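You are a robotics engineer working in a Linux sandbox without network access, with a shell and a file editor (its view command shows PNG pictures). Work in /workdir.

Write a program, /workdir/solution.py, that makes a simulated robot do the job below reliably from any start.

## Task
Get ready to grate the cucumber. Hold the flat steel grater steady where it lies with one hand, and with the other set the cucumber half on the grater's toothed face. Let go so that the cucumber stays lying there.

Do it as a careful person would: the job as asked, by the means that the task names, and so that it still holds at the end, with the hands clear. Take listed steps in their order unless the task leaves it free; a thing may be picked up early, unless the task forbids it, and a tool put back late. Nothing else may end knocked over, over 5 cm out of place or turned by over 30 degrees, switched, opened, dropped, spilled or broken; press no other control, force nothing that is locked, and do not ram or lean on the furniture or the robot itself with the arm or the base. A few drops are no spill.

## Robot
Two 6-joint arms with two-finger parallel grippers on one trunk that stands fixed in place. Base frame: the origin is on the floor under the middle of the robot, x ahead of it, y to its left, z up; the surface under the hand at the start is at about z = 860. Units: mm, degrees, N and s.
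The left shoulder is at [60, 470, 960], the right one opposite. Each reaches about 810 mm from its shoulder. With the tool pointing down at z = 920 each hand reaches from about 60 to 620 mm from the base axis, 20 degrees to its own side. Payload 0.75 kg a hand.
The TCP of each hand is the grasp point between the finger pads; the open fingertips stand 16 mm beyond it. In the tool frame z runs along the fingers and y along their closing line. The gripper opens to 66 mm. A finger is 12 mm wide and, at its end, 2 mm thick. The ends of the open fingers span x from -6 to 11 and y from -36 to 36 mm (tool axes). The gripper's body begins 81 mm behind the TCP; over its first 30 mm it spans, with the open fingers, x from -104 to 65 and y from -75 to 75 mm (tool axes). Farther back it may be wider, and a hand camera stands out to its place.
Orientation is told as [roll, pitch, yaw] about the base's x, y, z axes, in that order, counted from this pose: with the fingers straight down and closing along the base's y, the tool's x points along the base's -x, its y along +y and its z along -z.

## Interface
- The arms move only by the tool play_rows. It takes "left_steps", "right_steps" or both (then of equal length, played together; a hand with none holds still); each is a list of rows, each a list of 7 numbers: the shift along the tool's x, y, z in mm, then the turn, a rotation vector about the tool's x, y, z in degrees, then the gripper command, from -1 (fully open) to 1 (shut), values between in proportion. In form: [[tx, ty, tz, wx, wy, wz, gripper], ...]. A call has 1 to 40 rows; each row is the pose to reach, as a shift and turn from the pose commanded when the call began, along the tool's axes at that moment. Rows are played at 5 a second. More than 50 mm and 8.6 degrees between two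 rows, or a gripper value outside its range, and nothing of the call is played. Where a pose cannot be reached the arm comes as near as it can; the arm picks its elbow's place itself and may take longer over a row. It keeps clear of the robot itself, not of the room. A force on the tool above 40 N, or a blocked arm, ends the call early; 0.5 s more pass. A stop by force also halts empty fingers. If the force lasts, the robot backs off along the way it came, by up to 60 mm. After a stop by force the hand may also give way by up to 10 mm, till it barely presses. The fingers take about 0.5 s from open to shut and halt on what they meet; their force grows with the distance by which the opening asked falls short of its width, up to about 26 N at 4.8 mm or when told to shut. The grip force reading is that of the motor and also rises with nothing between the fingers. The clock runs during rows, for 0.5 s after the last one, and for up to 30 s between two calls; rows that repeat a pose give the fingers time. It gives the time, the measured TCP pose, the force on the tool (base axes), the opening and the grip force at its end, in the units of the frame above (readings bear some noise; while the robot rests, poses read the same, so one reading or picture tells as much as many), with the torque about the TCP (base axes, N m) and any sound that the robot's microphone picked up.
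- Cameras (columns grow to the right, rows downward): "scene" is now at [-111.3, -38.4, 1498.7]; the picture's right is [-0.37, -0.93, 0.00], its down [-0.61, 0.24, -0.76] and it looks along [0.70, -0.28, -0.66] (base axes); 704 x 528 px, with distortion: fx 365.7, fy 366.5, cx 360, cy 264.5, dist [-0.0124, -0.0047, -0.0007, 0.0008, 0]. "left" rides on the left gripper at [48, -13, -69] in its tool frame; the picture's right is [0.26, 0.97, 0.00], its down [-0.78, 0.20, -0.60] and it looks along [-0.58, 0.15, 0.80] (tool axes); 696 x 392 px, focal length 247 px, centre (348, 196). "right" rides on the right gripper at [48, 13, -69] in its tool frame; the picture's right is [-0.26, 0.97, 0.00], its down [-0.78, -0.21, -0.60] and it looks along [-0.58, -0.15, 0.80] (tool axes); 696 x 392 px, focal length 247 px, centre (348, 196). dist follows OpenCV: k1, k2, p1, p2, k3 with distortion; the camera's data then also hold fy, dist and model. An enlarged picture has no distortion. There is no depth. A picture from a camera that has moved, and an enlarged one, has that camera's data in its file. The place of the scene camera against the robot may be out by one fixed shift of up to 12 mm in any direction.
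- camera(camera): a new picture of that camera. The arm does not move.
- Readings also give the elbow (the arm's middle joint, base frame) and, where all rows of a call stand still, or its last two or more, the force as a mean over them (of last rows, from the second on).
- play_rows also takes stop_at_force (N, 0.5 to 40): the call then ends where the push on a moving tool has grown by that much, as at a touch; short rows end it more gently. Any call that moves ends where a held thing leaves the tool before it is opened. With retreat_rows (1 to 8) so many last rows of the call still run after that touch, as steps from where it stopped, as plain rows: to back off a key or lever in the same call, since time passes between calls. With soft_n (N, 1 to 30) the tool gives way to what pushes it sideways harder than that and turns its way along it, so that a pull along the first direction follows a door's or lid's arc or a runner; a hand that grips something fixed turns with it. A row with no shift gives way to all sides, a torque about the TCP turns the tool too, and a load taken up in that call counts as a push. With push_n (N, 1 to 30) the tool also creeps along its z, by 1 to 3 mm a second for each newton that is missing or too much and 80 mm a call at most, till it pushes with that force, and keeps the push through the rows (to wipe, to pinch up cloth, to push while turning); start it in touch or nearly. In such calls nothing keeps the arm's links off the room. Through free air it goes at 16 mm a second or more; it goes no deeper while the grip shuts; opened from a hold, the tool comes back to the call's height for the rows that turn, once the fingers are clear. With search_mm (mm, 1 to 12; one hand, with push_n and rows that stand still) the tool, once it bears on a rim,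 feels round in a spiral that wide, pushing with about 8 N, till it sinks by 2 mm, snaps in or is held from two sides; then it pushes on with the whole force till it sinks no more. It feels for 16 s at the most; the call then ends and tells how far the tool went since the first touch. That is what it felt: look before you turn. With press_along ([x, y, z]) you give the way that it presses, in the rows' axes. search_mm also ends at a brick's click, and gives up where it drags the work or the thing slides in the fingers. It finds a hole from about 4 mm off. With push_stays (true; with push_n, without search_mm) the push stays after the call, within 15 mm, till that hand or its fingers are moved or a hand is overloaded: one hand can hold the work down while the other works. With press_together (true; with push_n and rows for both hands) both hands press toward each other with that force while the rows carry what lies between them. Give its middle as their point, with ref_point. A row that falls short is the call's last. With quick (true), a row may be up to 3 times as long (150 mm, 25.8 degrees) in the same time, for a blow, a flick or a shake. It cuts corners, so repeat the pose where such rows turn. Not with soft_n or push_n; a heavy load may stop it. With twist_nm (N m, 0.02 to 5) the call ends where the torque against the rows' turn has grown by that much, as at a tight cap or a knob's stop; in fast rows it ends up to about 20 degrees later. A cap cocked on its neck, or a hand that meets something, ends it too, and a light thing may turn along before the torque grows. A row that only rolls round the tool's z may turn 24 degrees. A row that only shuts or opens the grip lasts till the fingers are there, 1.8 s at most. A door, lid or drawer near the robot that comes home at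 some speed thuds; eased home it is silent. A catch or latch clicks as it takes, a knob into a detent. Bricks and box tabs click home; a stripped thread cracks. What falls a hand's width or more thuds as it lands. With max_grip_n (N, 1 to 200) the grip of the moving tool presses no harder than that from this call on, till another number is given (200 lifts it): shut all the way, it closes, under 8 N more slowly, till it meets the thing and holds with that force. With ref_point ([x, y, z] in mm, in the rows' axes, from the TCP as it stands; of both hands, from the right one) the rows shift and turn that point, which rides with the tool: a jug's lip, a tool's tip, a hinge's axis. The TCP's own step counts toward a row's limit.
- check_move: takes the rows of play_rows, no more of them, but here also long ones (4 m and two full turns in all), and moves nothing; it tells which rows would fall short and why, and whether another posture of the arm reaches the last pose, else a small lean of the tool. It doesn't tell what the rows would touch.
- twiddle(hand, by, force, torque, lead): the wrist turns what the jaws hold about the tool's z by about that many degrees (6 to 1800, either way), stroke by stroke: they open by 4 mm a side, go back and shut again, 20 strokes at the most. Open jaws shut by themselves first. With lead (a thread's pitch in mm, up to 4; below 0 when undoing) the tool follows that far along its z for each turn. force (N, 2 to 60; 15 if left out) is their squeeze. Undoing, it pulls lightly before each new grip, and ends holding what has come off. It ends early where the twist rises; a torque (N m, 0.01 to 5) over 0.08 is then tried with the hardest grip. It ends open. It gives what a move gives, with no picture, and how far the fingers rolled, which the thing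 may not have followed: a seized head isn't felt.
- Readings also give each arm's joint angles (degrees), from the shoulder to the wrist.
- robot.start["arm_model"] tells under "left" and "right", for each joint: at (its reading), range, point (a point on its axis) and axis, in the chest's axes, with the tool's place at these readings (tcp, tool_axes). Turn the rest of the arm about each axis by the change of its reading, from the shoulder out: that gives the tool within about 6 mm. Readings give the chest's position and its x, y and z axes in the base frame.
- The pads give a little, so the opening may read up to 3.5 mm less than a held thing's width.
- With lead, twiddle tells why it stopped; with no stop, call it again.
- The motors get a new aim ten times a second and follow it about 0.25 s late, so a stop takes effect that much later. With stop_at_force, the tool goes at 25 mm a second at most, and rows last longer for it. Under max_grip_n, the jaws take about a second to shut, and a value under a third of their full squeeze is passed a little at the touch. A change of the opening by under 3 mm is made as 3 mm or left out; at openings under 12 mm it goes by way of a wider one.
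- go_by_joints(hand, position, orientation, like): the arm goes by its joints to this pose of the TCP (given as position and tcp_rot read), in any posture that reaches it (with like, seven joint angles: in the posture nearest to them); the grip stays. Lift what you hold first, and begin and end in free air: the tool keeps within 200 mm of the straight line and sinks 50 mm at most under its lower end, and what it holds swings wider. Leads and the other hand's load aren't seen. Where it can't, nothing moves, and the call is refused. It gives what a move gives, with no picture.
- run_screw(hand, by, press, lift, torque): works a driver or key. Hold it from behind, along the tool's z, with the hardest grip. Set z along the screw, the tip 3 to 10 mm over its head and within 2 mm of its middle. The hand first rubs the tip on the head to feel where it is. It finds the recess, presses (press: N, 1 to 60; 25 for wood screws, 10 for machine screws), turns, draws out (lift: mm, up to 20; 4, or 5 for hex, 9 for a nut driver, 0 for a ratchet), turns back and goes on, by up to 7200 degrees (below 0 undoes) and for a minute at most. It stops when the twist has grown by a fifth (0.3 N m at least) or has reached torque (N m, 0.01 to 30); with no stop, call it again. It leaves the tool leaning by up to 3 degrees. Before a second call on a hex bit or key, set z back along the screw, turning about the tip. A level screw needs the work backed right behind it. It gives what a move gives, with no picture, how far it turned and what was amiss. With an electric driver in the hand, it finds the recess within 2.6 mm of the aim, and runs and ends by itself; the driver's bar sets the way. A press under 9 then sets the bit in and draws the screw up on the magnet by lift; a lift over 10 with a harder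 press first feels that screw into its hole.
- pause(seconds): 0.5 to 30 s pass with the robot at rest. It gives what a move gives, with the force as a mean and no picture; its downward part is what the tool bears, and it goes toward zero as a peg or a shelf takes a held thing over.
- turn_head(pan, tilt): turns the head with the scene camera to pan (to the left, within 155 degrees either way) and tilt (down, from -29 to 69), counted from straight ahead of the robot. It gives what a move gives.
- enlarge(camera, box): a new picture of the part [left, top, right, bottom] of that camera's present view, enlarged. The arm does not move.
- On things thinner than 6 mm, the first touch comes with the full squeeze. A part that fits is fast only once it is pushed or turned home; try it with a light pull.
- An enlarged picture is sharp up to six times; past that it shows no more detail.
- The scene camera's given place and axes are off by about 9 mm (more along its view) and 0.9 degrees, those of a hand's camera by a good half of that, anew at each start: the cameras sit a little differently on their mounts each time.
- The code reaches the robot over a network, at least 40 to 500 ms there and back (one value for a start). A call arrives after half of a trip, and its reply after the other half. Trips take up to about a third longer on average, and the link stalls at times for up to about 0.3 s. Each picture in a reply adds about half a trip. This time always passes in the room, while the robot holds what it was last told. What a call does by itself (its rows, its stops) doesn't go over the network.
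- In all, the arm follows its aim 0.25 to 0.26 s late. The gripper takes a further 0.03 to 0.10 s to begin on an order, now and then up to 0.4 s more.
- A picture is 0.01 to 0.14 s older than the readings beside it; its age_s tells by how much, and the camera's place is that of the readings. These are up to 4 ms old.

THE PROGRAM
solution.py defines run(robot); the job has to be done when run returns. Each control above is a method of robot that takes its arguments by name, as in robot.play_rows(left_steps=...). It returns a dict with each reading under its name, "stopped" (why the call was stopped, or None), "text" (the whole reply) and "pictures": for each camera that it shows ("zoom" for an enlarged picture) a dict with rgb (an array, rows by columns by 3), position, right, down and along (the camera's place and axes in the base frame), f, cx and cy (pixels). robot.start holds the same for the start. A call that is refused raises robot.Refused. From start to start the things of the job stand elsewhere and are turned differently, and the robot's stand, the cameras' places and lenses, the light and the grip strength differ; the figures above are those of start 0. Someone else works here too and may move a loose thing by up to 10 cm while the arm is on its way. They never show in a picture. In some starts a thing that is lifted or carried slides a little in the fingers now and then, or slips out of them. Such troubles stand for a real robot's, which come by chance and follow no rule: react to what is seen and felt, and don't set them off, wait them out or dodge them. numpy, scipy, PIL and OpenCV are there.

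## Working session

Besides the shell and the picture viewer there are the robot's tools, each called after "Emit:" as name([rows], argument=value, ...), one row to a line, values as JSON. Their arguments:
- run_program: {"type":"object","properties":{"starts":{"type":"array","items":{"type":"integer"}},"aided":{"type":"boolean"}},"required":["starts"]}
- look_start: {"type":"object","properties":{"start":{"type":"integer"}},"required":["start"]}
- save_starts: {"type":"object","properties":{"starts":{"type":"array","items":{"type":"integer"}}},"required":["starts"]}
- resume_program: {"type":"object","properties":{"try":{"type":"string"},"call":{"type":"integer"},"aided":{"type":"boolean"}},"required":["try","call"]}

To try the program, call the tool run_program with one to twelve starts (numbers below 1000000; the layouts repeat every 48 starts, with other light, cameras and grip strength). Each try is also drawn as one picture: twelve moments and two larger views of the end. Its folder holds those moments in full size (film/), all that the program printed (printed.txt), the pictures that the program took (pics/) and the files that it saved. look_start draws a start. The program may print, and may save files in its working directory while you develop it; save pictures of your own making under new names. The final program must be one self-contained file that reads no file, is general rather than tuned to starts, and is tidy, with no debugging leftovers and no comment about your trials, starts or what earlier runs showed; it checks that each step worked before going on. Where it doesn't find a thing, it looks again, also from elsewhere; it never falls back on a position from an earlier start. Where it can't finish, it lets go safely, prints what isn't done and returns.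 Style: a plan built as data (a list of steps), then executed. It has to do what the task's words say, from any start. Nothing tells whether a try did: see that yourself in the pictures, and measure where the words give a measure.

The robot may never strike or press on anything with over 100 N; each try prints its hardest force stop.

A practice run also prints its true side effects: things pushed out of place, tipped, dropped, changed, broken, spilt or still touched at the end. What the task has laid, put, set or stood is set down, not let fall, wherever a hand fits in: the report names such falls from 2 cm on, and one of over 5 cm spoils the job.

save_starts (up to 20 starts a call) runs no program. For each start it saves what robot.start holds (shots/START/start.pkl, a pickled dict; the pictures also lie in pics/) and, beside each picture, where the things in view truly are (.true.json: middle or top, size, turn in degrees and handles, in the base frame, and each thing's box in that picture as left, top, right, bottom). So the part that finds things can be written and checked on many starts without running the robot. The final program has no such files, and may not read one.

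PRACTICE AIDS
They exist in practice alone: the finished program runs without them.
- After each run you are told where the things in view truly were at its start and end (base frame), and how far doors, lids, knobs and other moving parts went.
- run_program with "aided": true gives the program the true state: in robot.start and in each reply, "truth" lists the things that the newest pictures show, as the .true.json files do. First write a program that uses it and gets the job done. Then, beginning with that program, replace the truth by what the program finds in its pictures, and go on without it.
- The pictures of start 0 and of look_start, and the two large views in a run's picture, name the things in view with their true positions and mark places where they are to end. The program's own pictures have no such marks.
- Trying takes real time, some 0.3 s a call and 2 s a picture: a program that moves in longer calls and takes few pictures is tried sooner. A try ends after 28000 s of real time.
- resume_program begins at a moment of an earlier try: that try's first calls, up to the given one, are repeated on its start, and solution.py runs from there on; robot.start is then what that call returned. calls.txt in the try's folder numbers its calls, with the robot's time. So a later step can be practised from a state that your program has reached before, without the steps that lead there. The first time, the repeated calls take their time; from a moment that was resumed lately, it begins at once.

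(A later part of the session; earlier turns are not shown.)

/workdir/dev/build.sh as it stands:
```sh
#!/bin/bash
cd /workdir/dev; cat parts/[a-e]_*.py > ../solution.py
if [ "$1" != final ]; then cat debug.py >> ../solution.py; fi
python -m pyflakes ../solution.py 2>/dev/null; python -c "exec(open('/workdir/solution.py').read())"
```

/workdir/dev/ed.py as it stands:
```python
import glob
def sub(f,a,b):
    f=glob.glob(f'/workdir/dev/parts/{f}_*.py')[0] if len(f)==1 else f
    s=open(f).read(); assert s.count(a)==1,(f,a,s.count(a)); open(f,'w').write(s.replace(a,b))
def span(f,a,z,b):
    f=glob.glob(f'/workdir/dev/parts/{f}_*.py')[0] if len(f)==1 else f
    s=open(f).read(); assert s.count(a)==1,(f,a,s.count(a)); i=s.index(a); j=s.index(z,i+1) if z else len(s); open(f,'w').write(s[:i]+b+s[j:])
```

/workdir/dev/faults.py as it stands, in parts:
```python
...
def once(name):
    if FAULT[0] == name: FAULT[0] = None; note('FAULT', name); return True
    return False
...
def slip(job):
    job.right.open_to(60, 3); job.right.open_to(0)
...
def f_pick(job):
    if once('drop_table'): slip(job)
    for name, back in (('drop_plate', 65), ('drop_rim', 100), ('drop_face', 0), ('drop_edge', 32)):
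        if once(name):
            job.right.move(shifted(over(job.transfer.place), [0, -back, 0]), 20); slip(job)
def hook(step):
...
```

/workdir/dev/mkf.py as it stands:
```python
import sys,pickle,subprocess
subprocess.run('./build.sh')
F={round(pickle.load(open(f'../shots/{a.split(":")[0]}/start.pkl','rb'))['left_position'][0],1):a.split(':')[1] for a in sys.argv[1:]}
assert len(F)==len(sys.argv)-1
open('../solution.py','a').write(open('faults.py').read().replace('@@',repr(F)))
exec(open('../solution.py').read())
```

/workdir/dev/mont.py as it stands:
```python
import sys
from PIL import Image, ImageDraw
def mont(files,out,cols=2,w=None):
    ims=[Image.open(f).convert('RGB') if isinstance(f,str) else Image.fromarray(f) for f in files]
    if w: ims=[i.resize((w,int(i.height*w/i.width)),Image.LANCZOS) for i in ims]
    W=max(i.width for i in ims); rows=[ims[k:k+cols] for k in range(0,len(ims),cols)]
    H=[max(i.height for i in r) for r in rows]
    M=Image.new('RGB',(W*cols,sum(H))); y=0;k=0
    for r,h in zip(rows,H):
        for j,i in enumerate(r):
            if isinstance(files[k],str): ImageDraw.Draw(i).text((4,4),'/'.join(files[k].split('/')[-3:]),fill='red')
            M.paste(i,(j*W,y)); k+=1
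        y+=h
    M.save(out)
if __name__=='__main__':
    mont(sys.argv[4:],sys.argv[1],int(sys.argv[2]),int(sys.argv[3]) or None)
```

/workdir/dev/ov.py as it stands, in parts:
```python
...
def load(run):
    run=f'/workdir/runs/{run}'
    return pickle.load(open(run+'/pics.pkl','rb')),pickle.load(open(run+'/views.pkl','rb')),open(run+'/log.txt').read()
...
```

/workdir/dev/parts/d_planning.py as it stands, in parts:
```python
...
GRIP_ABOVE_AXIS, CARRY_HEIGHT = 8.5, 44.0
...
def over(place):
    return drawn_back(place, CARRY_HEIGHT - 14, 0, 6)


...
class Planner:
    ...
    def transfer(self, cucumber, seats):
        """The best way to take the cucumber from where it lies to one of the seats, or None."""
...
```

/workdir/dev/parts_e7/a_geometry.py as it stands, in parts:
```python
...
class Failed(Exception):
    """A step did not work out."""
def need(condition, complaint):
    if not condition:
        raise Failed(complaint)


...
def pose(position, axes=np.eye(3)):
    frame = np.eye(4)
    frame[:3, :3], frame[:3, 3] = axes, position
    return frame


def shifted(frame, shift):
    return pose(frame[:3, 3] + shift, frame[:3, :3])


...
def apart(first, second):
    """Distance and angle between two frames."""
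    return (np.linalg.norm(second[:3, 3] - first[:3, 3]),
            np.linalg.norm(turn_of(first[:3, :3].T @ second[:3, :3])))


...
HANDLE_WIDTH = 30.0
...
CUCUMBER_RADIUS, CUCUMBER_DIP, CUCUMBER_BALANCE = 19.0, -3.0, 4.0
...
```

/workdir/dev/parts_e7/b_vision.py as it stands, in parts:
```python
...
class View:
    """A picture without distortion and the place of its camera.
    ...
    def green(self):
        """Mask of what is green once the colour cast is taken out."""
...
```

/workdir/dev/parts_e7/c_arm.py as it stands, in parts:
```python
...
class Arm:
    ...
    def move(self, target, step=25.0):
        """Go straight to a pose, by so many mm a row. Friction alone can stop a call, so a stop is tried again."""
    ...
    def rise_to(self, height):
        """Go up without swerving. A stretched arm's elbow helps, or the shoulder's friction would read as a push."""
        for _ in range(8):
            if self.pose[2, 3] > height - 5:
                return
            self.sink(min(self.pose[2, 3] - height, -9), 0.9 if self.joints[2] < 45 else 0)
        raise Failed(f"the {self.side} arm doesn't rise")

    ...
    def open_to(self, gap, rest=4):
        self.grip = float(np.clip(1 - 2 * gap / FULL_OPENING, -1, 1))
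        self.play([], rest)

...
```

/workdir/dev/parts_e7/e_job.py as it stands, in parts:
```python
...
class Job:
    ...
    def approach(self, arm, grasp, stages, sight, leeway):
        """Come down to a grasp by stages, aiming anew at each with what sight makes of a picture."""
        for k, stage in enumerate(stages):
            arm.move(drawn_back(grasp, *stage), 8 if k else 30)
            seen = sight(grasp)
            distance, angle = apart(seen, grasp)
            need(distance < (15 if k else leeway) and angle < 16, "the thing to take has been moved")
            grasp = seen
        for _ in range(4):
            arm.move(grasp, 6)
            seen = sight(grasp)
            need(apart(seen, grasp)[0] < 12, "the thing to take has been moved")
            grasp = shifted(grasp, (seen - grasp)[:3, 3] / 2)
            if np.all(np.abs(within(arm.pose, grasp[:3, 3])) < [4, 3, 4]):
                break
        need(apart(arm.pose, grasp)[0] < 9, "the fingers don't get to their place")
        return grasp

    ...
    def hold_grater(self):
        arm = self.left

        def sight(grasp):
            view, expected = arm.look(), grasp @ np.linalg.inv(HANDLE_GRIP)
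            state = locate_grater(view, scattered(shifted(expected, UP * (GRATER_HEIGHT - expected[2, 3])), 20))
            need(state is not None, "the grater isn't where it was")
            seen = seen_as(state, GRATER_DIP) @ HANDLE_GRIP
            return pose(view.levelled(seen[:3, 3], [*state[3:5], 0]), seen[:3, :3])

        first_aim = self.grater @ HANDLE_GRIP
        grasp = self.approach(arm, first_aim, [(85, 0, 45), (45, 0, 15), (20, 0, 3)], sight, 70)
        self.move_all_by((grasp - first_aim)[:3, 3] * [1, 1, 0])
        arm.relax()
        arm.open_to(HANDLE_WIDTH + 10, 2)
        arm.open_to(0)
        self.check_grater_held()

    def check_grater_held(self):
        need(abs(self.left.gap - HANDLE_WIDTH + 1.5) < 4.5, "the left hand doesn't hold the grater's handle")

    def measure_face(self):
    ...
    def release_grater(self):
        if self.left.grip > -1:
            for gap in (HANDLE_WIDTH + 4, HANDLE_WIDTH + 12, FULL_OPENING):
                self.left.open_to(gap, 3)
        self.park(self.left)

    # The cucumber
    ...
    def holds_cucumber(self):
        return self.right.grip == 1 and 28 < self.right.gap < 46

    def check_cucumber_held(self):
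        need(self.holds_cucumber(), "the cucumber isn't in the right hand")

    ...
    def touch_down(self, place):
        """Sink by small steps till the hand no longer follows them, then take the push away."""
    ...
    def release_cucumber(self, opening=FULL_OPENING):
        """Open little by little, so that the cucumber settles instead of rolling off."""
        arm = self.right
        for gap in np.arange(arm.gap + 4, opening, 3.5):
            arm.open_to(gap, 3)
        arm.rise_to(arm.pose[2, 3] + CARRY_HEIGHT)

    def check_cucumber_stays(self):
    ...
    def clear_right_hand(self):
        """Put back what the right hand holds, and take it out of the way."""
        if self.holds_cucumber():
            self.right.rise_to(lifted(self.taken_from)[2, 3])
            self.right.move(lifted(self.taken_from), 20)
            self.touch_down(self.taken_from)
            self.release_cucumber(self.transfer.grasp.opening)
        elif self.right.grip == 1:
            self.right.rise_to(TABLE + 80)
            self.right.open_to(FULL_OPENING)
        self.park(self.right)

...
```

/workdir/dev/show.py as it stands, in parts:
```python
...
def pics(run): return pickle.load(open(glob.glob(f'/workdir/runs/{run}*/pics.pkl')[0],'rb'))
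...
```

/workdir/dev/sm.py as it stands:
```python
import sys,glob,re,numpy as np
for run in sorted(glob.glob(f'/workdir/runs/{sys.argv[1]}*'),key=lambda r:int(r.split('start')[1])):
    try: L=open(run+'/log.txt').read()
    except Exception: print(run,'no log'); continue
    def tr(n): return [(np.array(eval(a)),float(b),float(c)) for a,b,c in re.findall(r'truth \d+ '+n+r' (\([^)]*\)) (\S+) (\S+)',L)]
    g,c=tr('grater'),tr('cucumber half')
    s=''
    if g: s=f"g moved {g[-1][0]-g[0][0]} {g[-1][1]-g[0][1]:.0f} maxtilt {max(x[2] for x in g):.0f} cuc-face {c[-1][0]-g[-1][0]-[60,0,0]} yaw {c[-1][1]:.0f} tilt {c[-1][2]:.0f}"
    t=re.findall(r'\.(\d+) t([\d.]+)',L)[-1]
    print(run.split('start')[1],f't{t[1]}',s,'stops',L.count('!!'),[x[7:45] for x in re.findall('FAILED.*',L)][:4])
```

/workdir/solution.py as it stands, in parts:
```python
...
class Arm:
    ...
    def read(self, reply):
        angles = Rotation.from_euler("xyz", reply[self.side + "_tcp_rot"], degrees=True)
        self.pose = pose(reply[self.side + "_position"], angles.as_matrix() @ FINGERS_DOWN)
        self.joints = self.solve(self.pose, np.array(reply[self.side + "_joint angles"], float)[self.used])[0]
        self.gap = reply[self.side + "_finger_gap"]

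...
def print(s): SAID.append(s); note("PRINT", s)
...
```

```bash
cd /workdir/dev; python sm.py 021; awk '/FAULT/{p=1} p' ../runs/021_start14/log.txt | grep -v '^    \.' | cut -c1-200 | head -90
```

```text
0 t151.1 g moved [1. 0. 0.] -1 maxtilt 5 cuc-face [19. -4. 13.] yaw -135 tilt 23 stops 0 ['the thing to take has been moved']
2 t156.0 g moved [0. 2. 0.] -1 maxtilt 5 cuc-face [ 7.  3. 15.] yaw -126 tilt 7 stops 0 ["the cucumber isn't where it was"]
3 t154.1 g moved [-1. -2.  0.] 0 maxtilt 5 cuc-face [-8. -8. 16.] yaw 46 tilt 4 stops 0 ['the thing to take has been moved']
4 t201.1 g moved [-1.  0.  0.] 0 maxtilt 5 cuc-face [ -5. -11.  15.] yaw 45 tilt 4 stops 0 []
5 t153.4 g moved [-1. -3.  0.] 0 maxtilt 5 cuc-face [ 1. -6. 15.] yaw 46 tilt 4 stops 0 []
7 t125.7 g moved [ 0. -3.  0.] 1 maxtilt 5 cuc-face [ 3. -4. 15.] yaw 49 tilt 22 stops 0 []
9 t144.7 g moved [-1.  1.  0.] 0 maxtilt 5 cuc-face [ -4. -10.  15.] yaw 53 tilt 4 stops 0 ['the thing to take has been moved']
10 t182.9 g moved [ 0. -2.  0.] 0 maxtilt 5 cuc-face [10.  6. 14.] yaw -132 tilt 165 stops 0 ["the cucumber isn't in the right hand"]
11 t169.4 g moved [0. 1. 0.] -1 maxtilt 5 cuc-face [11. -8. 14.] yaw 44 tilt 22 stops 0 ["the cucumber isn't in the right hand"]
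12 t163.5 g moved [ 0. -1.  0.] 0 maxtilt 5 cuc-face [ 6. -8. 14.] yaw 41 tilt 50 stops 0 ["the cucumber isn't in the right hand"]
14 t234.3 g moved [-1.  0.  0.] 0 maxtilt 5 cuc-face [16. -1. 14.] yaw -133 tilt 172 stops 0 ["the cucumber isn't in the right hand", 'the thing to take has been moved', 'the thing to take has been moved']
15 t169.3 g moved [0. 1. 0.] -1 maxtilt 5 cuc-face [ 6.  1. 15.] yaw -134 tilt 76 stops 0 ["the cucumber isn't in the right hand"]
FAULT drop_face
  truth 47 cucumber half (484.0, 54.0, 928.0) -130.00 3
   move r [487.   40.2 930.5] h44 p38 r3 err [ 1.9 -1.2  1. ] q [50.3 42.8 56.9 -2.  42.5  8.2]
  truth 48 grater (415.0, 63.0, 879.0) -91.00 5
  truth 48 cucumber half (531.0, 21.0, 888.0) -122.00 164
== set the cucumber on the face call 49 t87
   move r [487.   40.2 936.7] h44 p38 r3 err [-0.4 -0.5 -5.7] q [50.4 42.8 56.9 -1.6 42.9  7.8]
FAILED the cucumber isn't in the right hand
PRINT Could not set the cucumber on the face: the cucumber isn't in the right hand.
== find the cucumber call 50 t88
   move r [ 290. -480. 1080.] h-0 p0 r0 err [-0.5 -1.3 -0.3] q [ -3.5 -24.5 110.3   0.8  94.   -3.4]
  cucumber 18 (array([556.7,   1.7, 879.1]), -124)
  cucumber 19 (array([541.1,  -0.5, 891.1]), -123)
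== choose how to take the cucumber call 58 t101
  transfer x4 [537.7  -3.1 899.5] h57 p42 r-10 58 -> [491.3  44.4 900.5] h44 p38 r3
== measure the face call 58 t101
== check the hold on the grater call 58 t101
== pick up the cucumber call 58 t101
   move r [498.6 -50.1 970.3] h57 p42 r-10 err [-0.6  1.3  1.4] q [ 43.3  26.1  79.9   3.3  32.  -19.1]
  follow 20 (array([529.9,  -1.1, 894.5]), -128, 'vs expected', array([ 6.6, -9. ,  3.5]))
  truth 62 cucumber half (531.0, 21.0, 887.0) -122.00 164
   move r [513.5 -15.8 938.3] h52 p42 r-10 err [-0.3  0.4  0. ] q [46.3 35.2 71.  -7.  32.5 -4.7]
  follow 21 (array([531.6,  -0.8, 888.3]), -131, 'vs expected', array([-1.3,  1.2, -6.3]))
  truth 64 cucumber half (531.0, 21.0, 887.0) -122.00 163
   move r [527.9  -2.8 896.6] h49 p42 r-10 err [-0.9 -1.2  0.3] q [ 46.6  41.8  67.3 -11.1  29.9   1. ]
  follow 22 (array([544.5, -14.2, 882.1]), -158, 'vs expected', array([ 1.9, 18.5, -6.1]))
FAILED the thing to take has been moved
PRINT Could not pick up the cucumber: the thing to take has been moved.
== find the cucumber call 65 t116
   move r [ 290. -480. 1080.] h-0 p0 r0 err [ 0.7  1.2 -0.1] q [ -2.5 -24.2 110.1   0.4  94.1  -2.9]
  truth 69 grater (415.0, 63.0, 879.0) -90.00 5
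  cucumber 23 (array([556.9,   1.8, 879. ]), -124)
  cucumber 24 (array([540.5,  -0.6, 891.3]), -123)
== choose how to take the cucumber call 71 t127
  transfer x4 [542.3 -17.6 899.8] h57 p41 r0 58 -> [491.3  44.4 900.5] h44 p38 r3
== measure the face call 71 t127
== check the hold on the grater call 71 t127
== pick up the cucumber call 71 t127
   move r [509.1 -68.8 971.3] h57 p41 r0 err [-1.   0.9 -0.6] q [ 37.9  26.6  78.8  20.5  37.1 -30.8]
  follow 25 (array([534.6,   3.7, 900.2]), -127, 'vs expected', array([ -9.7, -18.1,   8.9]))
   move r [521.4 -13.6 944.3] h53 p41 r0 err [ 1.1 -1.  -1.7] q [ 42.6  37.   66.6  10.7  36.4 -16.1]
  follow 26 (array([531. ,   2.8, 892.2]), -128, 'vs expected', array([ 2.9, -2.3, -7.9]))
   move r [528.5  -0.3 900.7] h52 p41 r0 err [ 1.4 -0.2  1.3] q [ 43.4  42.9  63.8   9.7  33.4 -14.7]
  follow 27 (array([541.2,  -4.3, 887.5]), -143, 'vs expected', array([-0.7, 12.4, -4.7]))
FAILED the thing to take has been moved
PRINT Could not pick up the cucumber: the thing to take has been moved.
== find the cucumber call 78 t142
  truth 80 cucumber half (531.0, 21.0, 887.0) -122.00 164
   move r [ 290. -480. 1080.] h-0 p0 r0 err [-1.8  2.2 -2. ] q [ -3.  -24.6 110.7   1.2  94.   -3.8]
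  cucumber 28 (array([556.3,   1.8, 879. ]), -123)
  cucumber 29 (array([541.4,  -0.6, 890.6]), -123)
== choose how to take the cucumber call 84 t153
  transfer x4 [538.   -3.2 899. ] h57 p42 r-10 58 -> [491.3  44.4 900.5] h44 p38 r3
== measure the face call 84 t153
== check the hold on the grater call 84 t153
== pick up the cucumber call 84 t153
  truth 85 cucumber half (531.0, 20.0, 887.0) -122.00 164
   move r [498.9 -50.2 969.9] h57 p42 r-10 err [-2.5  0.1  0. ] q [ 43.4  25.8  80.8   3.1  31.4 -19.3]
  follow 30 (array([529.9,  -1.9, 894.3]), -128, 'vs expected', array([ 7.3, -8.9,  3.7]))
   move r [513.5 -16.6 938.1] h52 p42 r-10 err [ 2.3 -2.  -1. ] q [46.1 35.1 71.5 -8.3 31.9 -4.5]
  follow 31 (array([532.4,  -0.6, 888.2]), -130, 'vs expected', array([-2.6,  1.1, -6.1]))
   move r [528.7  -2.7 896.6] h50 p42 r-10 err [1.8 0.9 1.9] q [ 46.5  42.4  66.  -11.   30.3   0.3]
  follow 32 (array([539.9,  -5.5, 883.9]), -140, 'vs expected', array([-1.2,  8.9, -4.3]))
  truth 93 cucumber half (530.0, 23.0, 888.0) -123.00 164
  truth 94 cucumber half (531.0, 23.0, 902.0) -123.00 163
  truth 95 cucumber half (532.0, 25.0, 934.0) -123.00 162
== set the cucumber on the face call 95 t176
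  truth 96 cucumber half (485.0, 58.0, 919.0) -130.00 177
   move r [487.   40.2 936.7] h44 p38 r3 err [-1.6 -1.5 -3. ] q [50.4 42.4 56.8 -1.6 43.6  8.2]
  follow 33 (array([-3.8,  0.3, -7. ]), 1, 'vs expected', array([-3.8,  0.3, -7. ]))
  truth 98 cucumber half (486.0, 58.0, 920.0) -130.00 176
   move r [484.5  37.6 940.4] h44 p38 r3 err [ 1.3  1.4 -5.9] q [50.4 42.5 56.6 -1.6 43.7  7.8]
  truth 99 cucumber half (485.0, 57.0, 916.0) -130.00 176
   move r [484.5  37.6 940.4] h44 p38 r3 err [  0.9   0.5 -10.3] q [50.5 42.3 57.8 -1.9 42.5  7.8]
  truth 100 cucumber half (483.0, 56.0, 925.0) -130.00 177
   move r [484.5  37.6 940.4] h44 p38 r3 err [-1.7 -0.8 -1.5] q [50.5 41.2 58.1 -1.4 43.2  7.7]
  truth 101 cucumber half (488.0, 61.0, 909.0) -130.00 176
   move r [488.8  41.8 924.4] h44 p38 r3 err [-0.6  0.4 -1.7] q [50.5 43.8 56.8 -1.9 41.8  7.7]
  truth 102 cucumber half (489.0, 63.0, 908.0) -130.00 176
  truth 103 cucumber half (489.0, 62.0, 901.0) -130.00 176
  truth 104 cucumber half (489.0, 63.0, 901.0) -130.00 176
  truth 105 cucumber half (489.0, 63.0, 898.0) -130.00 176
  truth 106 cucumber half (489.0, 62.0, 895.0) -130.00 176
  truth 107 cucumber half (489.0, 62.0, 894.0) -130.00 175
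  truth 108 cucumber half (489.0, 62.0, 893.0) -130.00 173
  truth 109 cucumber half (489.0, 63.0, 892.0) -130.00 173
  truth 110 cucumber half (489.0, 62.0, 892.0) -130.00 173
== let go of the cucumber call 110 t197
  truth 111 cucumber half (491.0, 62.0, 892.0) -132.00 172
== see that the cucumber stays call 119 t212
```

```bash
cd /workdir/dev; awk '/FAILED/{p=1} p' ../runs/021_start0/log.txt | cut -c1-170 | sed -n 8,90p
```

```text
== choose how to take the cucumber call 40 t72
  transfer x4 [ 509.1 -182.1  887.8] h105 p41 r0 58 -> [536.5   7.1 901.1] h45 p38 r3
== measure the face call 40 t72
== check the hold on the grater call 40 t72
== pick up the cucumber call 40 t72
    .41 t75.2 r rows 1 [ 288.5 -479.2 1082.8] F [ 1.7  0.8 -5.7] gap 57.80 0.10 Lz 880.40 1.40
    .42 t79.4 r rows 18 [ 525.9 -239.1  956.8] F [-22.2  -4.7  -3.6] gap 57.80 0.10 Lz 880.40 1.50
   move r [ 525.1 -241.   959.3] h105 p41 r0 err [ 0.8  1.9 -2.5] q [  11.8   34.4   68.3   41.3   82.7 -100.7]
  follow 17 (array([ 499.3, -170.4,  872.6]), -74, 'vs expected', array([-9.8, -6.3, -6.7]))
    .44 t82.4 r rows 11 [ 506.7 -190.8  918.9] F [-1.5 -1.4  4. ] gap 57.80 0.10 Lz 880.30 1.70
   move r [ 505.5 -191.3  916.7] h106 p41 r0 err [1.2 0.5 2.2] q [  17.6   35.7   73.6   42.9   74.6 -102.4]
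  follow 18 (array([ 498.6, -168. ,  866.5]), -73, 'vs expected', array([-2.5, -0. , -6.1]))
    .46 t85.4 r rows 11 [ 501.2 -171.6  876.4] F [4.1 0.4 4.9] gap 57.80 0.10 Lz 880.30 1.30
   move r [ 499.7 -171.8  875. ] h107 p41 r0 err [1.5 0.2 1.4] q [  19.9   39.2   76.    44.6   68.8 -105.3]
  follow 19 (array([ 498.7, -172.3,  876.9]), -73, 'vs expected', array([ 4.2, -1.1, 10.4]))
    .48 t86.9 r rows 2 [ 501.6 -171.3  876. ] F [ 3.6 -0.5  6.8] gap 43.70 0.10 Lz 880.30 1.20
  truth 48 cucumber half (498.0, -167.0, 879.0) -75.00 4
    .49 t88.9 r rows 4 [ 501.4 -171.5  875.9] F [-15.2  -5.2   3.4] gap 35.70 13.10 Lz 880.30 1.50
  truth 49 cucumber half (501.0, -167.0, 880.0) -76.00 9
    .50 t91.5 r rows 10 [ 503.6 -170.9  895.4] F [12.3  3.9 -6.8] gap 35.50 13.00 Lz 880.30 1.10
  truth 50 cucumber half (503.0, -166.0, 899.0) -76.00 7
    .51 t93.5 r rows 7 [ 506.  -170.2  920.9] F [17.6  6.2 -3.6] gap 35.50 12.70 Lz 880.30 1.00
  truth 51 cucumber half (505.0, -165.0, 924.0) -76.00 5
== set the cucumber on the face call 51 t94
    .52 t97.1 r rows 15 [533.5   1.1 932. ] F [-18.4 -18.8  -3. ] gap 35.50 11.70 Lz 880.30 1.00
  truth 52 cucumber half (539.0, 3.0, 932.0) -138.00 15
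   move r [532.2   2.9 934.5] h45 p38 r3 err [ 1.3 -1.8 -2.5] q [44.2 43.8 54.7  3.4 44.4 -0.6]
  follow 20 (array([ 3. , -1.4, 10.3]), 2, 'vs expected', array([ 3. , -1.4, 10.3]))
    .54 t98.5 r rows 3 [533.2   3.7 927.3] F [-18.8 -19.6  -1.4] gap 35.50 12.40 Lz 880.30 1.80
  truth 54 cucumber half (539.0, 5.0, 927.0) -138.00 16
   move r [534.4   4.5 929.2] h45 p38 r3 err [-1.2 -0.8 -1.9] q [44.3 44.5 54.3  3.8 44.2 -1. ]
    .55 t99.9 r rows 4 [538.9  10.1 913.7] F [-14.8 -15.3  -0.2] gap 35.50 12.70 Lz 880.30 2.20
  truth 55 cucumber half (545.0, 12.0, 914.0) -137.00 15
   move r [538.7   8.7 913.2] h45 p38 r3 err [0.2 1.4 0.5] q [44.3 46.7 53.2  4.1 42.  -1.6]
    .56 t101.1 r rows 3 [539.5  11.  910.4] F [-21.8 -20.8  -2.7] gap 35.50 12.30 Lz 880.30 1.20
  truth 56 cucumber half (545.0, 12.0, 911.0) -137.00 15
    .57 t102.2 r rows 3 [539.9  11.2 910.3] F [3.4 4.6 4.4] gap 35.50 13.20 Lz 880.30 0.90
  truth 57 cucumber half (545.0, 13.0, 910.0) -137.00 15
    .58 t103.4 r rows 3 [539.8  11.  905.8] F [ -9.3 -10.1   1.4] gap 35.50 12.50 Lz 880.30 0.50
  truth 58 cucumber half (545.0, 13.0, 906.0) -137.00 15
    .59 t104.6 r rows 3 [539.5  10.4 900.1] F [-15.1 -14.6  -0.5] gap 35.50 12.40 Lz 880.30 1.60
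  truth 59 cucumber half (545.0, 12.0, 900.0) -137.00 15
    .60 t105.8 r rows 3 [539.4  10.8 898.5] F [-0.9 -1.8  3.9] gap 35.50 13.10 Lz 880.30 1.50
  truth 60 cucumber half (545.0, 12.0, 899.0) -137.00 15
    .61 t107.0 r rows 3 [539.3  10.4 896.1] F [0.6 0.3 3.7] gap 35.50 12.30 Lz 880.30 1.70
  truth 61 cucumber half (545.0, 12.0, 896.0) -137.00 15
    .62 t108.2 r rows 3 [538.8  10.4 891.8] F [-12.4 -13.5   1.6] gap 35.50 13.00 Lz 880.30 1.20
  truth 62 cucumber half (544.0, 12.0, 892.0) -137.00 16
    .63 t109.3 r rows 3 [539.   10.9 891.7] F [1.5 2.6 6.4] gap 35.50 12.80 Lz 880.20 1.70
  truth 63 cucumber half (545.0, 13.0, 892.0) -137.00 16
    .64 t110.5 r rows 3 [539.2  11.  891.6] F [-17.7 -17.3   3. ] gap 35.50 12.50 Lz 880.20 1.60
    .65 t111.7 r rows 3 [539.4  11.1 891.5] F [-7.2 -6.6  8.6] gap 35.50 12.40 Lz 880.20 1.20
    .66 t113.5 r rows 6 [538.9  10.6 891.7] F [ 1.1 -0.9  3. ] gap 35.50 12.60 Lz 880.20 0.20
  truth 66 cucumber half (545.0, 12.0, 892.0) -137.00 16
== let go of the cucumber call 66 t114
    .67 t114.7 r rows 3 [539.4  11.  891.4] F [11.4 11.4  4.2] gap 39.60 0.00 Lz 880.20 1.50
  truth 67 cucumber half (544.0, 10.0, 892.0) -136.00 19
    .68 t116.7 r rows 3 [538.8  12.2 891.6] F [-2.6 -1.   0.4] gap 42.70 0.00 Lz 880.20 1.00
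  truth 68 cucumber half (545.0, 10.0, 892.0) -136.00 20
    .69 t117.9 r rows 3 [538.7  12.6 891.5] F [-9.2 -8.5 -2.6] gap 46.60 0.00 Lz 880.20 1.70
  truth 69 cucumber half (546.0, 10.0, 891.0) -135.00 23
    .70 t119.5 r rows 3 [537.9  12.8 891.8] F [-2.1 -1.5 -1.2] gap 49.50 0.10 Lz 880.10 2.30
  truth 70 cucumber half (546.0, 10.0, 892.0) -135.00 23
    .71 t120.7 r rows 3 [538.4  13.1 891.7] F [12.6 12.9  2.7] gap 53.60 0.00 Lz 880.10 1.90
  truth 71 cucumber half (546.0, 10.0, 891.0) -135.00 23
    .72 t122.3 r rows 3 [538.   13.6 891.7] F [-3.7 -3.6  0.2] gap 57.50 0.00 Lz 880.10 1.70
  truth 72 cucumber half (546.0, 10.0, 892.0) -135.00 23
    .73 t123.9 r rows 3 [537.8  13.8 891.8] F [-4.  -3.9 -0.4] gap 60.50 0.10 Lz 880.10 1.60
    .74 t125.5 r rows 3 [537.8  13.9 891.9] F [-4.  -3.5 -0.5] gap 64.40 0.00 Lz 880.10 1.80
    .75 t128.1 r rows 10 [539.   12.8 914. ] F [22.2 23.5  0.1] gap 64.40 0.00 Lz 880.10 0.40
  truth 75 cucumber half (546.0, 9.0, 891.0) -135.00 23
    .76 t129.9 r rows 6 [540.  13. 934.] F [19.1 18.9 -0.3] gap 64.40 0.00 Lz 880.10 1.10
== see that the cucumber stays call 76 t130
    .77 t132.3 r rows 9 [474.4 -49.1 966.6] F [15.4 14.7  0. ] gap 64.40 0.10 Lz 880.10 2.00
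   move r [478.2 -54.5 977.4] h45 p38 r3 err [ -3.8   5.4 -10.8] q [44.4 25.2 80.2  5.4 37.8 -2.8]
  follow 21 (array([540.6,   6.3, 891.2]), -136, 'vs expected', array([ 1.1,  4. , -1. ]))
== clear the hands call 79 t134
    .80 t138.3 r rows 16 [ 286.9 -478.1 1080.7] F [ 0.4  1.1 -9.5] gap 64.40 0.00 Lz 880.00 1.10
   move r [ 290. -480. 1080.] h-0 p0 r0 err [-3.1  1.9  0.7] q [ -2.5 -24.9 110.5   0.6  94.4  -3. ]
    .81 t139.7 l rows 3 [369.3  25.2 880.1] F [ 2.3 -4.3  1.3] gap 33.50 0.00 Lz 880.10 1.30
    .82 t140.9 l rows 3 [369.5  24.9 880. ] F [ 2.4 -6.   2. ] gap 41.50 0.00 Lz 880.00 2.00
    .83 t142.3 l rows 3 [368.9  24.8 879.7] F [-0.9  1.5 -0.4] gap 65.50 0.10 Lz 879.70 -0.40
    .84 t146.1 l rows 16 [370.   19.6 943.1] F [ 4.2 -9.4 -4.8] gap 65.50 0.10 Lz 943.10 -4.80
```

```bash
cd /workdir/dev; cat ov.py; cat > v14.py <<'EOF'
from t8 import *
P=pickle.load(open('../runs/021_start14/pics.pkl','rb'))
ims=[]
for k in (21,22,27,32):
    v=View(P[k][2]); im=v.rgb.copy(); m=v.green().astype(np.uint8)
    cs,_=cv2.findContours(m,cv2.RETR_EXTERNAL,cv2.CHAIN_APPROX_NONE); cv2.drawContours(im,cs,-1,(255,0,0),1); ims.append(im)
cv2.imwrite('v.png',np.vstack([np.hstack(ims[:2]),np.hstack(ims[2:])])[...,::-1])
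EOF
python v14.py
```

```text
import pickle,sys,glob,re,numpy as np,cv2
exec(open('/workdir/solution.py').read())
from mont import mont
np.set_printoptions(precision=1,suppress=True)
def tr(t,n): return [x for x in t if x['name']==n]
def load(run):
    run=f'/workdir/runs/{run}'
    return pickle.load(open(run+'/pics.pkl','rb')),pickle.load(open(run+'/views.pkl','rb')),open(run+'/log.txt').read()
def view(P,V,k):
    v=View(P[k][2]); v.frame=V[k][0]; v.pivot=V[k][1][:3,3]; v.wobble=1.0; return v
def overlay(v,states,S=3,crop=None):
    im=cv2.resize(v.rgb,None,fx=S,fy=S,interpolation=cv2.INTER_CUBIC); pts=grater_edges()[0]; allp=[]
    for s,c in zip(states,[(255,0,0),(0,255,0),(0,0,255)]):
        for p in (v.project(apply(seen_as(s,GRATER_DIP),pts))+0.5)*S:
            if 0<p[0]<im.shape[1] and 0<p[1]<im.shape[0]: cv2.circle(im,tuple(p.astype(int)),2,c,-1); allp.append(p)
    lo=np.maximum(np.min(allp,0)-40,0).astype(int); hi=(np.max(allp,0)+40).astype(int)
    return im[lo[1]:hi[1],lo[0]:hi[0]]
if __name__=='__main__':
    P,V,L=load('012_start9'); v=view(P,V,12); d=Detail(v)
    s0=np.array([457.3,45.4,874.6,-0.5,2.9,7.2])
    s1,m,sh=fit_grater(v,d,search_grater(v,d,scattered(lying([472,66,865],0),5))); print(s1,m,sh)
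    mont([overlay(v,[s0]),overlay(v,[s1])],'v.png',2,600)
```

View /workdir/dev/v.png

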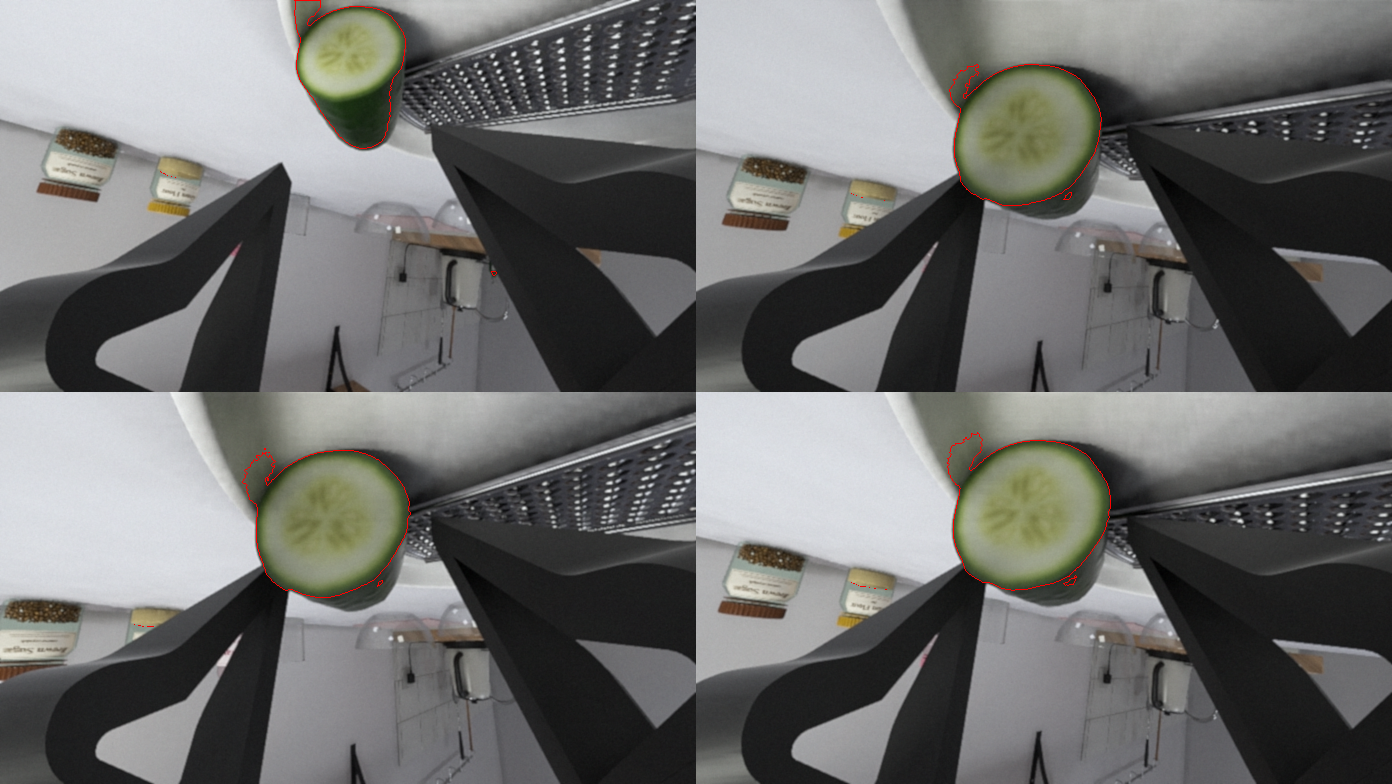

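```bash
cd /workdir/dev; cat > e10.py <<'EOF'
from ed import *
sub('e','''            need(apart(seen, grasp)[0] < 12, "the thing to take has been moved")
            grasp = shifted(grasp, (seen - grasp)[:3, 3] / 2)
''','''            # From this close a thing is seen end on, so the picture only trims the aim.
            if apart(seen, grasp)[0] < 12:
                grasp = shifted(grasp, (seen - grasp)[:3, 3] / 2)
''')
sub('e','''        arm.open_to(0)
        self.check_cucumber_held()
        arm.rise_to(arm.pose[2, 3] + CARRY_HEIGHT)
''','''        arm.open_to(0)
        if abs(arm.gap - 2 * CUCUMBER_RADIUS) > 9:
            arm.open_to(grasp.opening)
            raise Failed("the fingers don't close across the cucumber")
        arm.rise_to(arm.pose[2, 3] + CARRY_HEIGHT)
''')
sub('e','self.right.grip == 1 and 28 < self.right.gap < 46','self.right.grip == 1 and self.right.gap > 10')
EOF
python e10.py; ./build.sh; grep -h -A1 'gap 43\.\|gap 44\.' ../runs/02[01]_*/log.txt | grep -o 'rows 4 .*gap 3[0-9.]*' | awk '{print $NF}' | sort -n | uniq -c | tr '\n' ' '
```

```text
      1 36.20       1 37.20       3 37.60       2 37.70       1 37.80       1 37.90       2 38.00       1 38.10       2 38.20       1 38.60       1 38.90       1 39.00       1 39.10 
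```

```bash
cd /workdir/dev; cat > e11.py <<'EOF'
from ed import *
sub('e','''                self.left.open_to(gap, 3)
''','''                self.left.open_to(gap, 3)
            need(self.left.gap > HANDLE_WIDTH + 15, "the left hand doesn't open")
''')
sub('e','''            arm.open_to(gap, 3)
        arm.rise_to''','''            arm.open_to(gap, 3)
        need(arm.gap > opening - 8, "the right hand doesn't open")
        arm.rise_to''')
sub('e','''            self.touch_down(self.taken_from)
            self.release_cucumber(self.transfer.grasp.opening)
''','''            try:
                self.touch_down(self.taken_from)
            finally:
                self.release_cucumber(self.transfer.grasp.opening)
''')
sub('faults.py','''    if once('drop_table'): slip(job)
''','''    if once('drop_table'): slip(job)
    if once('putback'):
        job.right.move(over(job.transfer.place), 20); raise Failed('injected')
''')
EOF
python e11.py; python mkf.py 14:drop_face 16:drop_face 17:roll 18:putback 19:drop_plate 20:drop_face
```

```text
(no output)
```

Emit:
run_program(starts=[14,16,17,18,19,20,7201,7208], aided=true)

```text
start 14: the program ran to its end; ended at 181 s after 103 calls; force stops 0; side effects: none; picture: runs/022_start14/film.png
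truly, at the start (base frame, mm): grater middle [416.0, 63.0, 878.0], turned -90.0 degrees; cucumber half middle [535.0, -130.0, 879.0], turned -107.0 degrees; plate middle [450.0, 50.0, 871.0], turned -90.0 degrees; teaspoon middle [600.0, -225.0, 867.0], turned -6.0 degrees; small glass bowl middle [590.0, 350.0, 884.0], turned -90.0 degrees; spoon middle [610.0, -285.0, 869.0], turned 3.0 degrees; mask brush middle [590.0, -346.0, 864.0], turned 8.0 degrees
truly, at the end (base frame, mm): grater middle [415.0, 63.0, 878.0], turned -91.0 degrees; cucumber half middle [485.0, 67.0, 892.0], turned -134.0 degrees; kitchen scale tare button middle [540.0, -559.0, 879.0], slid to -0.0 (shut 0.0, open 2.0); small glass bowl middle [590.0, 350.0, 884.0], turned -90.0 degrees; kitchen scale middle [630.0, -510.0, 869.0], turned -94.0 degrees; tea strainer middle [580.0, 550.0, 884.0], turned 75.0 degrees; mask brush middle [590.0, -346.0, 864.0], turned 8.0 degrees; plate middle [450.0, 50.0, 871.0], turned -90.0 degrees
truly, parts that move: kitchen scale tare button slides from 0 (shut) to 2 (open) mm: -0 at the start, -0 to -0 on the way, -0 at the end
drop_face
2 Could not set the cucumber on the face: the cucumber isn't in the righ The cucumber hal

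start 16: the program ran to its end; ended at 175 s after 108 calls; force stops 0; side effects: none; picture: runs/022_start16/film.png
truly, at the start (base frame, mm): grater middle [516.0, 14.0, 878.0], turned -90.0 degrees; cucumber half middle [568.0, -315.0, 879.0], turned 64.0 degrees; plate middle [550.0, 0.0, 871.0], turned -90.0 degrees; small glass bowl middle [690.0, 300.0, 884.0], turned -90.0 degrees
truly, at the end (base frame, mm): grater middle [515.0, 14.0, 878.0], turned -89.0 degrees; cucumber half middle [576.0, 9.0, 893.0], turned 52.0 degrees; kitchen scale tare button middle [640.0, -609.0, 879.0], slid to -0.0 (shut 0.0, open 2.0); small glass bowl middle [690.0, 300.0, 884.0], turned -90.0 degrees
truly, parts that move: kitchen scale tare button slides from 0 (shut) to 2 (open) mm: -0 at the start, -0 to -0 on the way, -0 at the end
drop_face
2 Could not set the cucumber on the face: the cucumber isn't in the righ The cucumber hal

start 17: the program ran to its end; ended at 124 s after 78 calls; force stops 0; side effects: none; picture: runs/022_start17/film.png
truly, at the start (base frame, mm): grater middle [516.0, 14.0, 878.0], turned -90.0 degrees; cucumber half middle [614.0, -202.0, 879.0], turned 97.0 degrees; plate middle [550.0, 0.0, 871.0], turned -90.0 degrees; small glass bowl middle [690.0, 300.0, 884.0], turned -90.0 degrees; teaspoon middle [700.0, -275.0, 867.0], turned -6.0 degrees
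truly, at the end (base frame, mm): grater middle [515.0, 11.0, 878.0], turned -90.0 degrees; cucumber half middle [570.0, 1.0, 893.0], turned 52.0 degrees; kitchen scale tare button middle [640.0, -609.0, 879.0], slid to -0.0 (shut 0.0, open 2.0); small glass bowl middle [690.0, 300.0, 884.0], turned -90.0 degrees
truly, parts that move: kitchen scale tare button slides from 0 (shut) to 2 (open) mm: -0 at the start, -0 to -0 on the way, -0 at the end
roll
1  The cucumber hal

start 18: the program ran to its end; ended at 204 s after 116 calls; force stops 0; side effects: none; picture: runs/022_start18/film.png
truly, at the start (base frame, mm): grater middle [466.0, 14.0, 878.0], turned -90.0 degrees; cucumber half middle [449.0, -199.0, 879.0], turned 131.0 degrees; plate middle [500.0, 0.0, 871.0], turned -90.0 degrees; teaspoon middle [650.0, -275.0, 867.0], turned -6.0 degrees; mask brush middle [641.0, -396.0, 864.0], turned 8.0 degrees; spoon middle [660.0, -335.0, 869.0], turned 3.0 degrees
truly, at the end (base frame, mm): grater middle [466.0, 12.0, 878.0], turned -90.0 degrees; cucumber half middle [520.0, 0.0, 893.0], turned 43.0 degrees; kitchen scale tare button middle [590.0, -609.0, 879.0], slid to -0.0 (shut 0.0, open 2.0); small glass bowl middle [640.0, 300.0, 884.0], turned -90.0 degrees; tea strainer middle [630.0, 500.0, 884.0], turned 75.0 degrees; mask brush middle [641.0, -396.0, 864.0], turned 8.0 degrees
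truly, parts that move: kitchen scale tare button slides from 0 (shut) to 2 (open) mm: -0 at the start, -0 to -0 on the way, -0 at the end
putback
2 Could not pick up the cucumber: injected. The cucumber hal

start 19: the program ran to its end; ended at 180 s after 109 calls; force stops 0; side effects: none; picture: runs/022_start19/film.png
truly, at the start (base frame, mm): grater middle [466.0, 64.0, 878.0], turned -90.0 degrees; cucumber half middle [527.0, -146.0, 879.0], turned -22.0 degrees; plate middle [500.0, 50.0, 871.0], turned -90.0 degrees; small glass bowl middle [640.0, 350.0, 884.0], turned -90.0 degrees
truly, at the end (base frame, mm): grater middle [465.0, 63.0, 878.0], turned -90.0 degrees; cucumber half middle [517.0, 61.0, 894.0], turned 43.0 degrees; kitchen scale tare button middle [590.0, -559.0, 879.0], slid to -0.0 (shut 0.0, open 2.0); small glass bowl middle [640.0, 350.0, 884.0], turned -90.0 degrees; tea strainer middle [630.0, 550.0, 884.0], turned 75.0 degrees; kitchen scale middle [680.0, -510.0, 869.0], turned -94.0 degrees; plate middle [500.0, 50.0, 871.0], turned -90.0 degrees
truly, parts that move: kitchen scale tare button slides from 0 (shut) to 2 (open) mm: -0 at the start, -0 to -0 on the way, -0 at the end
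drop_plate
2 Could not set the cucumber on the face: the cucumber isn't in the righ The cucumber hal

start 20: the program ran to its end; ended at 131 s after 70 calls; force stops 0; side effects: none; picture: runs/022_start20/film.png
truly, at the start (base frame, mm): grater middle [416.0, -36.0, 878.0], turned -90.0 degrees; cucumber half middle [491.0, -212.0, 879.0], turned -179.0 degrees; plate middle [450.0, -50.0, 871.0], turned -90.0 degrees; small glass bowl middle [590.0, 250.0, 884.0], turned -90.0 degrees; teaspoon middle [600.0, -325.0, 867.0], turned -6.0 degrees; spoon middle [610.0, -385.0, 869.0], turned 3.0 degrees; mask brush middle [591.0, -446.0, 864.0], turned 8.0 degrees
truly, at the end (base frame, mm): grater middle [415.0, -38.0, 878.0], turned -91.0 degrees; cucumber half middle [477.0, -44.0, 893.0], turned -157.0 degrees; tea strainer middle [580.0, 450.0, 884.0], turned 75.0 degrees; kitchen scale tare button middle [540.0, -659.0, 879.0], slid to -0.0 (shut 0.0, open 2.0); small glass bowl middle [590.0, 250.0, 884.0], turned -90.0 degrees; mask brush middle [591.0, -446.0, 864.0], turned 8.0 degrees; kitchen scale middle [630.0, -610.0, 869.0], turned -94.0 degrees; sponge middle [580.0, 620.0, 876.0]; spoon middle [610.0, -385.0, 869.0], turned 3.0 degrees; teaspoon middle [600.0, -325.0, 867.0], turned -6.0 degrees
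truly, parts that move: kitchen scale tare button slides from 0 (shut) to 2 (open) mm: -0 at the start, -0 to -0 on the way, -0 at the end
drop_face
2 Could not set the cucumber on the face: the cucumber isn't in the righ The cucumber hal

start 7201: the program ran to its end; ended at 134 s after 78 calls; force stops 0; side effects: none; picture: runs/022_start7201/film.png
truly, at the start (base frame, mm): grater middle [466.0, 13.0, 878.0], turned -90.0 degrees; cucumber half middle [580.0, -188.0, 879.0], turned 106.0 degrees; plate middle [500.0, 0.0, 871.0], turned -90.0 degrees; teaspoon middle [650.0, -275.0, 867.0], turned -6.0 degrees; mask brush middle [640.0, -396.0, 864.0], turned 8.0 degrees; spoon middle [660.0, -335.0, 869.0], turned 3.0 degrees
truly, at the end (base frame, mm): grater middle [466.0, 12.0, 878.0], turned -90.0 degrees; cucumber half middle [522.0, 4.0, 893.0], turned 51.0 degrees; kitchen scale tare button middle [590.0, -609.0, 879.0], slid to -0.0 (shut 0.0, open 2.0); small glass bowl middle [640.0, 300.0, 884.0], turned -90.0 degrees; tea strainer middle [630.0, 500.0, 884.0], turned 75.0 degrees; mask brush middle [640.0, -396.0, 864.0], turned 8.0 degrees
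truly, parts that move: kitchen scale tare button slides from 0 (shut) to 2 (open) mm: -0 at the start, -0 to -0 on the way, -0 at the end
None
1  The cucumber hal

start 7208: the program ran to its end; ended at 124 s after 79 calls; force stops 0; side effects: none; picture: runs/022_start7208/film.png
truly, at the start (base frame, mm): grater middle [516.0, 13.0, 878.0], turned -90.0 degrees; cucumber half middle [609.0, -177.0, 879.0], turned -83.0 degrees; plate middle [550.0, 0.0, 871.0], turned -90.0 degrees
truly, at the end (base frame, mm): grater middle [515.0, 12.0, 878.0], turned -90.0 degrees; cucumber half middle [586.0, 14.0, 892.0], turned -132.0 degrees; kitchen scale tare button middle [640.0, -609.0, 879.0], slid to -0.0 (shut 0.0, open 2.0); small glass bowl middle [690.0, 300.0, 884.0], turned -90.0 degrees
truly, parts that move: kitchen scale tare button slides from 0 (shut) to 2 (open) mm: -0 at the start, -0 to -0 on the way, -0 at the end
None
1  The cucumber hal
```

```bash
cd /workdir/dev; python sm.py 022; ./build.sh final; wc -l ../solution.py; awk 'length>120{print FNR": "length}' ../solution.py | tr '\n' ' '; echo; grep -n 'open(\|pickle\|truth\|debug\|TODO\|print(' ../solution.py; python - <<'EOF'
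import ast,re
s=open('/workdir/solution.py').read(); t=ast.parse(s)
names=set()
for n in ast.walk(t):
    if isinstance(n,(ast.FunctionDef,ast.ClassDef)): names.add(n.name)
    if isinstance(n,ast.Name) and isinstance(n.ctx,ast.Store): names.add(n.id)
    if isinstance(n,ast.Attribute) and isinstance(n.ctx,ast.Store): names.add(n.attr)
print([n for n in names if len(re.findall(r'\b'+n+r'\b',s))<2])
EOF
grep -n '#' ../solution.py | cut -c1-150
```

```text
14 t175.6 g moved [-1.  0.  0.] -1 maxtilt 5 cuc-face [10.  4. 14.] yaw -134 tilt 94 stops 0 ["the cucumber isn't in the right hand"]
16 t170.6 g moved [-1.  0.  0.] 1 maxtilt 5 cuc-face [ 1. -5. 15.] yaw 52 tilt 176 stops 0 ["the cucumber isn't in the right hand"]
17 t120.2 g moved [-1. -3.  0.] 0 maxtilt 5 cuc-face [ -5. -10.  15.] yaw 52 tilt 22 stops 0 []
18 t199.3 g moved [ 0. -2.  0.] 0 maxtilt 6 cuc-face [ -6. -12.  15.] yaw 43 tilt 22 stops 0 []
19 t175.8 g moved [-1. -1.  0.] 0 maxtilt 5 cuc-face [-8. -2. 16.] yaw 43 tilt 4 stops 0 ["the cucumber isn't in the right hand"]
20 t125.0 g moved [-1. -2.  0.] -1 maxtilt 5 cuc-face [ 2. -6. 15.] yaw -157 tilt 8 stops 0 ["the cucumber isn't in the right hand"]
7201 t129.2 g moved [ 0. -1.  0.] 0 maxtilt 5 cuc-face [-4. -8. 15.] yaw 51 tilt 4 stops 0 []
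7208 t120.3 g moved [-1. -1.  0.] 0 maxtilt 5 cuc-face [11.  2. 14.] yaw -132 tilt 23 stops 0 []
1076 ../solution.py
182: 121 295: 121 332: 124 334: 128 398: 125 574: 124 651: 121 693: 124 705: 122 722: 121 
1066:            print(f"Could not {step.name}: {trouble}.")
1069:        print("The cucumber half lies on the grater's face and the hands are clear.")
1075:            print(f"Could not clear a hand: {trouble}.")
1076:    print("Not done: " + "; ".join(names[at:]) + ".")
['run']
20:# ---------------------------------------------------------------- geometry (mm and degrees, frames as 4 x 4)
98:# ---------------------------------------------------------------- shapes of the things
104:# The grater's x runs from the handle to the far end, which rests on the plate's floor.
113:# The cucumber's x runs from its tip to the cut end.
120:# ---------------------------------------------------------------- pictures
238:# ---------------------------------------------------------------- finding the grater and its plate
368:# ---------------------------------------------------------------- finding the cucumber
399:        # Gloss and the picture's border can only take away from the green patch.
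441:# ---------------------------------------------------------------- the arms
443:# Balls (x, y, z, radius in tool axes) that enclose the fingers, the gripper's body, the camera and the wrist.
448:SQUEEZE = 14  # N: firm, but it neither crushes the cucumber nor twists the grater
606:# ---------------------------------------------------------------- choosing how to take and lay the cucumber
614:# A hold and a grasp's grip are poses of the tool in the cucumber's frame. The grip may be rolled about the
615:# cucumber, or askew to it: the closing fingers then turn the cucumber into the hold.
740:# ---------------------------------------------------------------- the steps of the job
756:    # Looking and getting about
796:            # From this close a thing is seen end on, so the picture only trims the aim.
816:    # The grater
891:    # The cucumber
1006:    # The end
1032:# ---------------------------------------------------------------- the plan
1034:# After a setback the plan goes on from the step that again_from names. A step is left out unless only_if holds.
```

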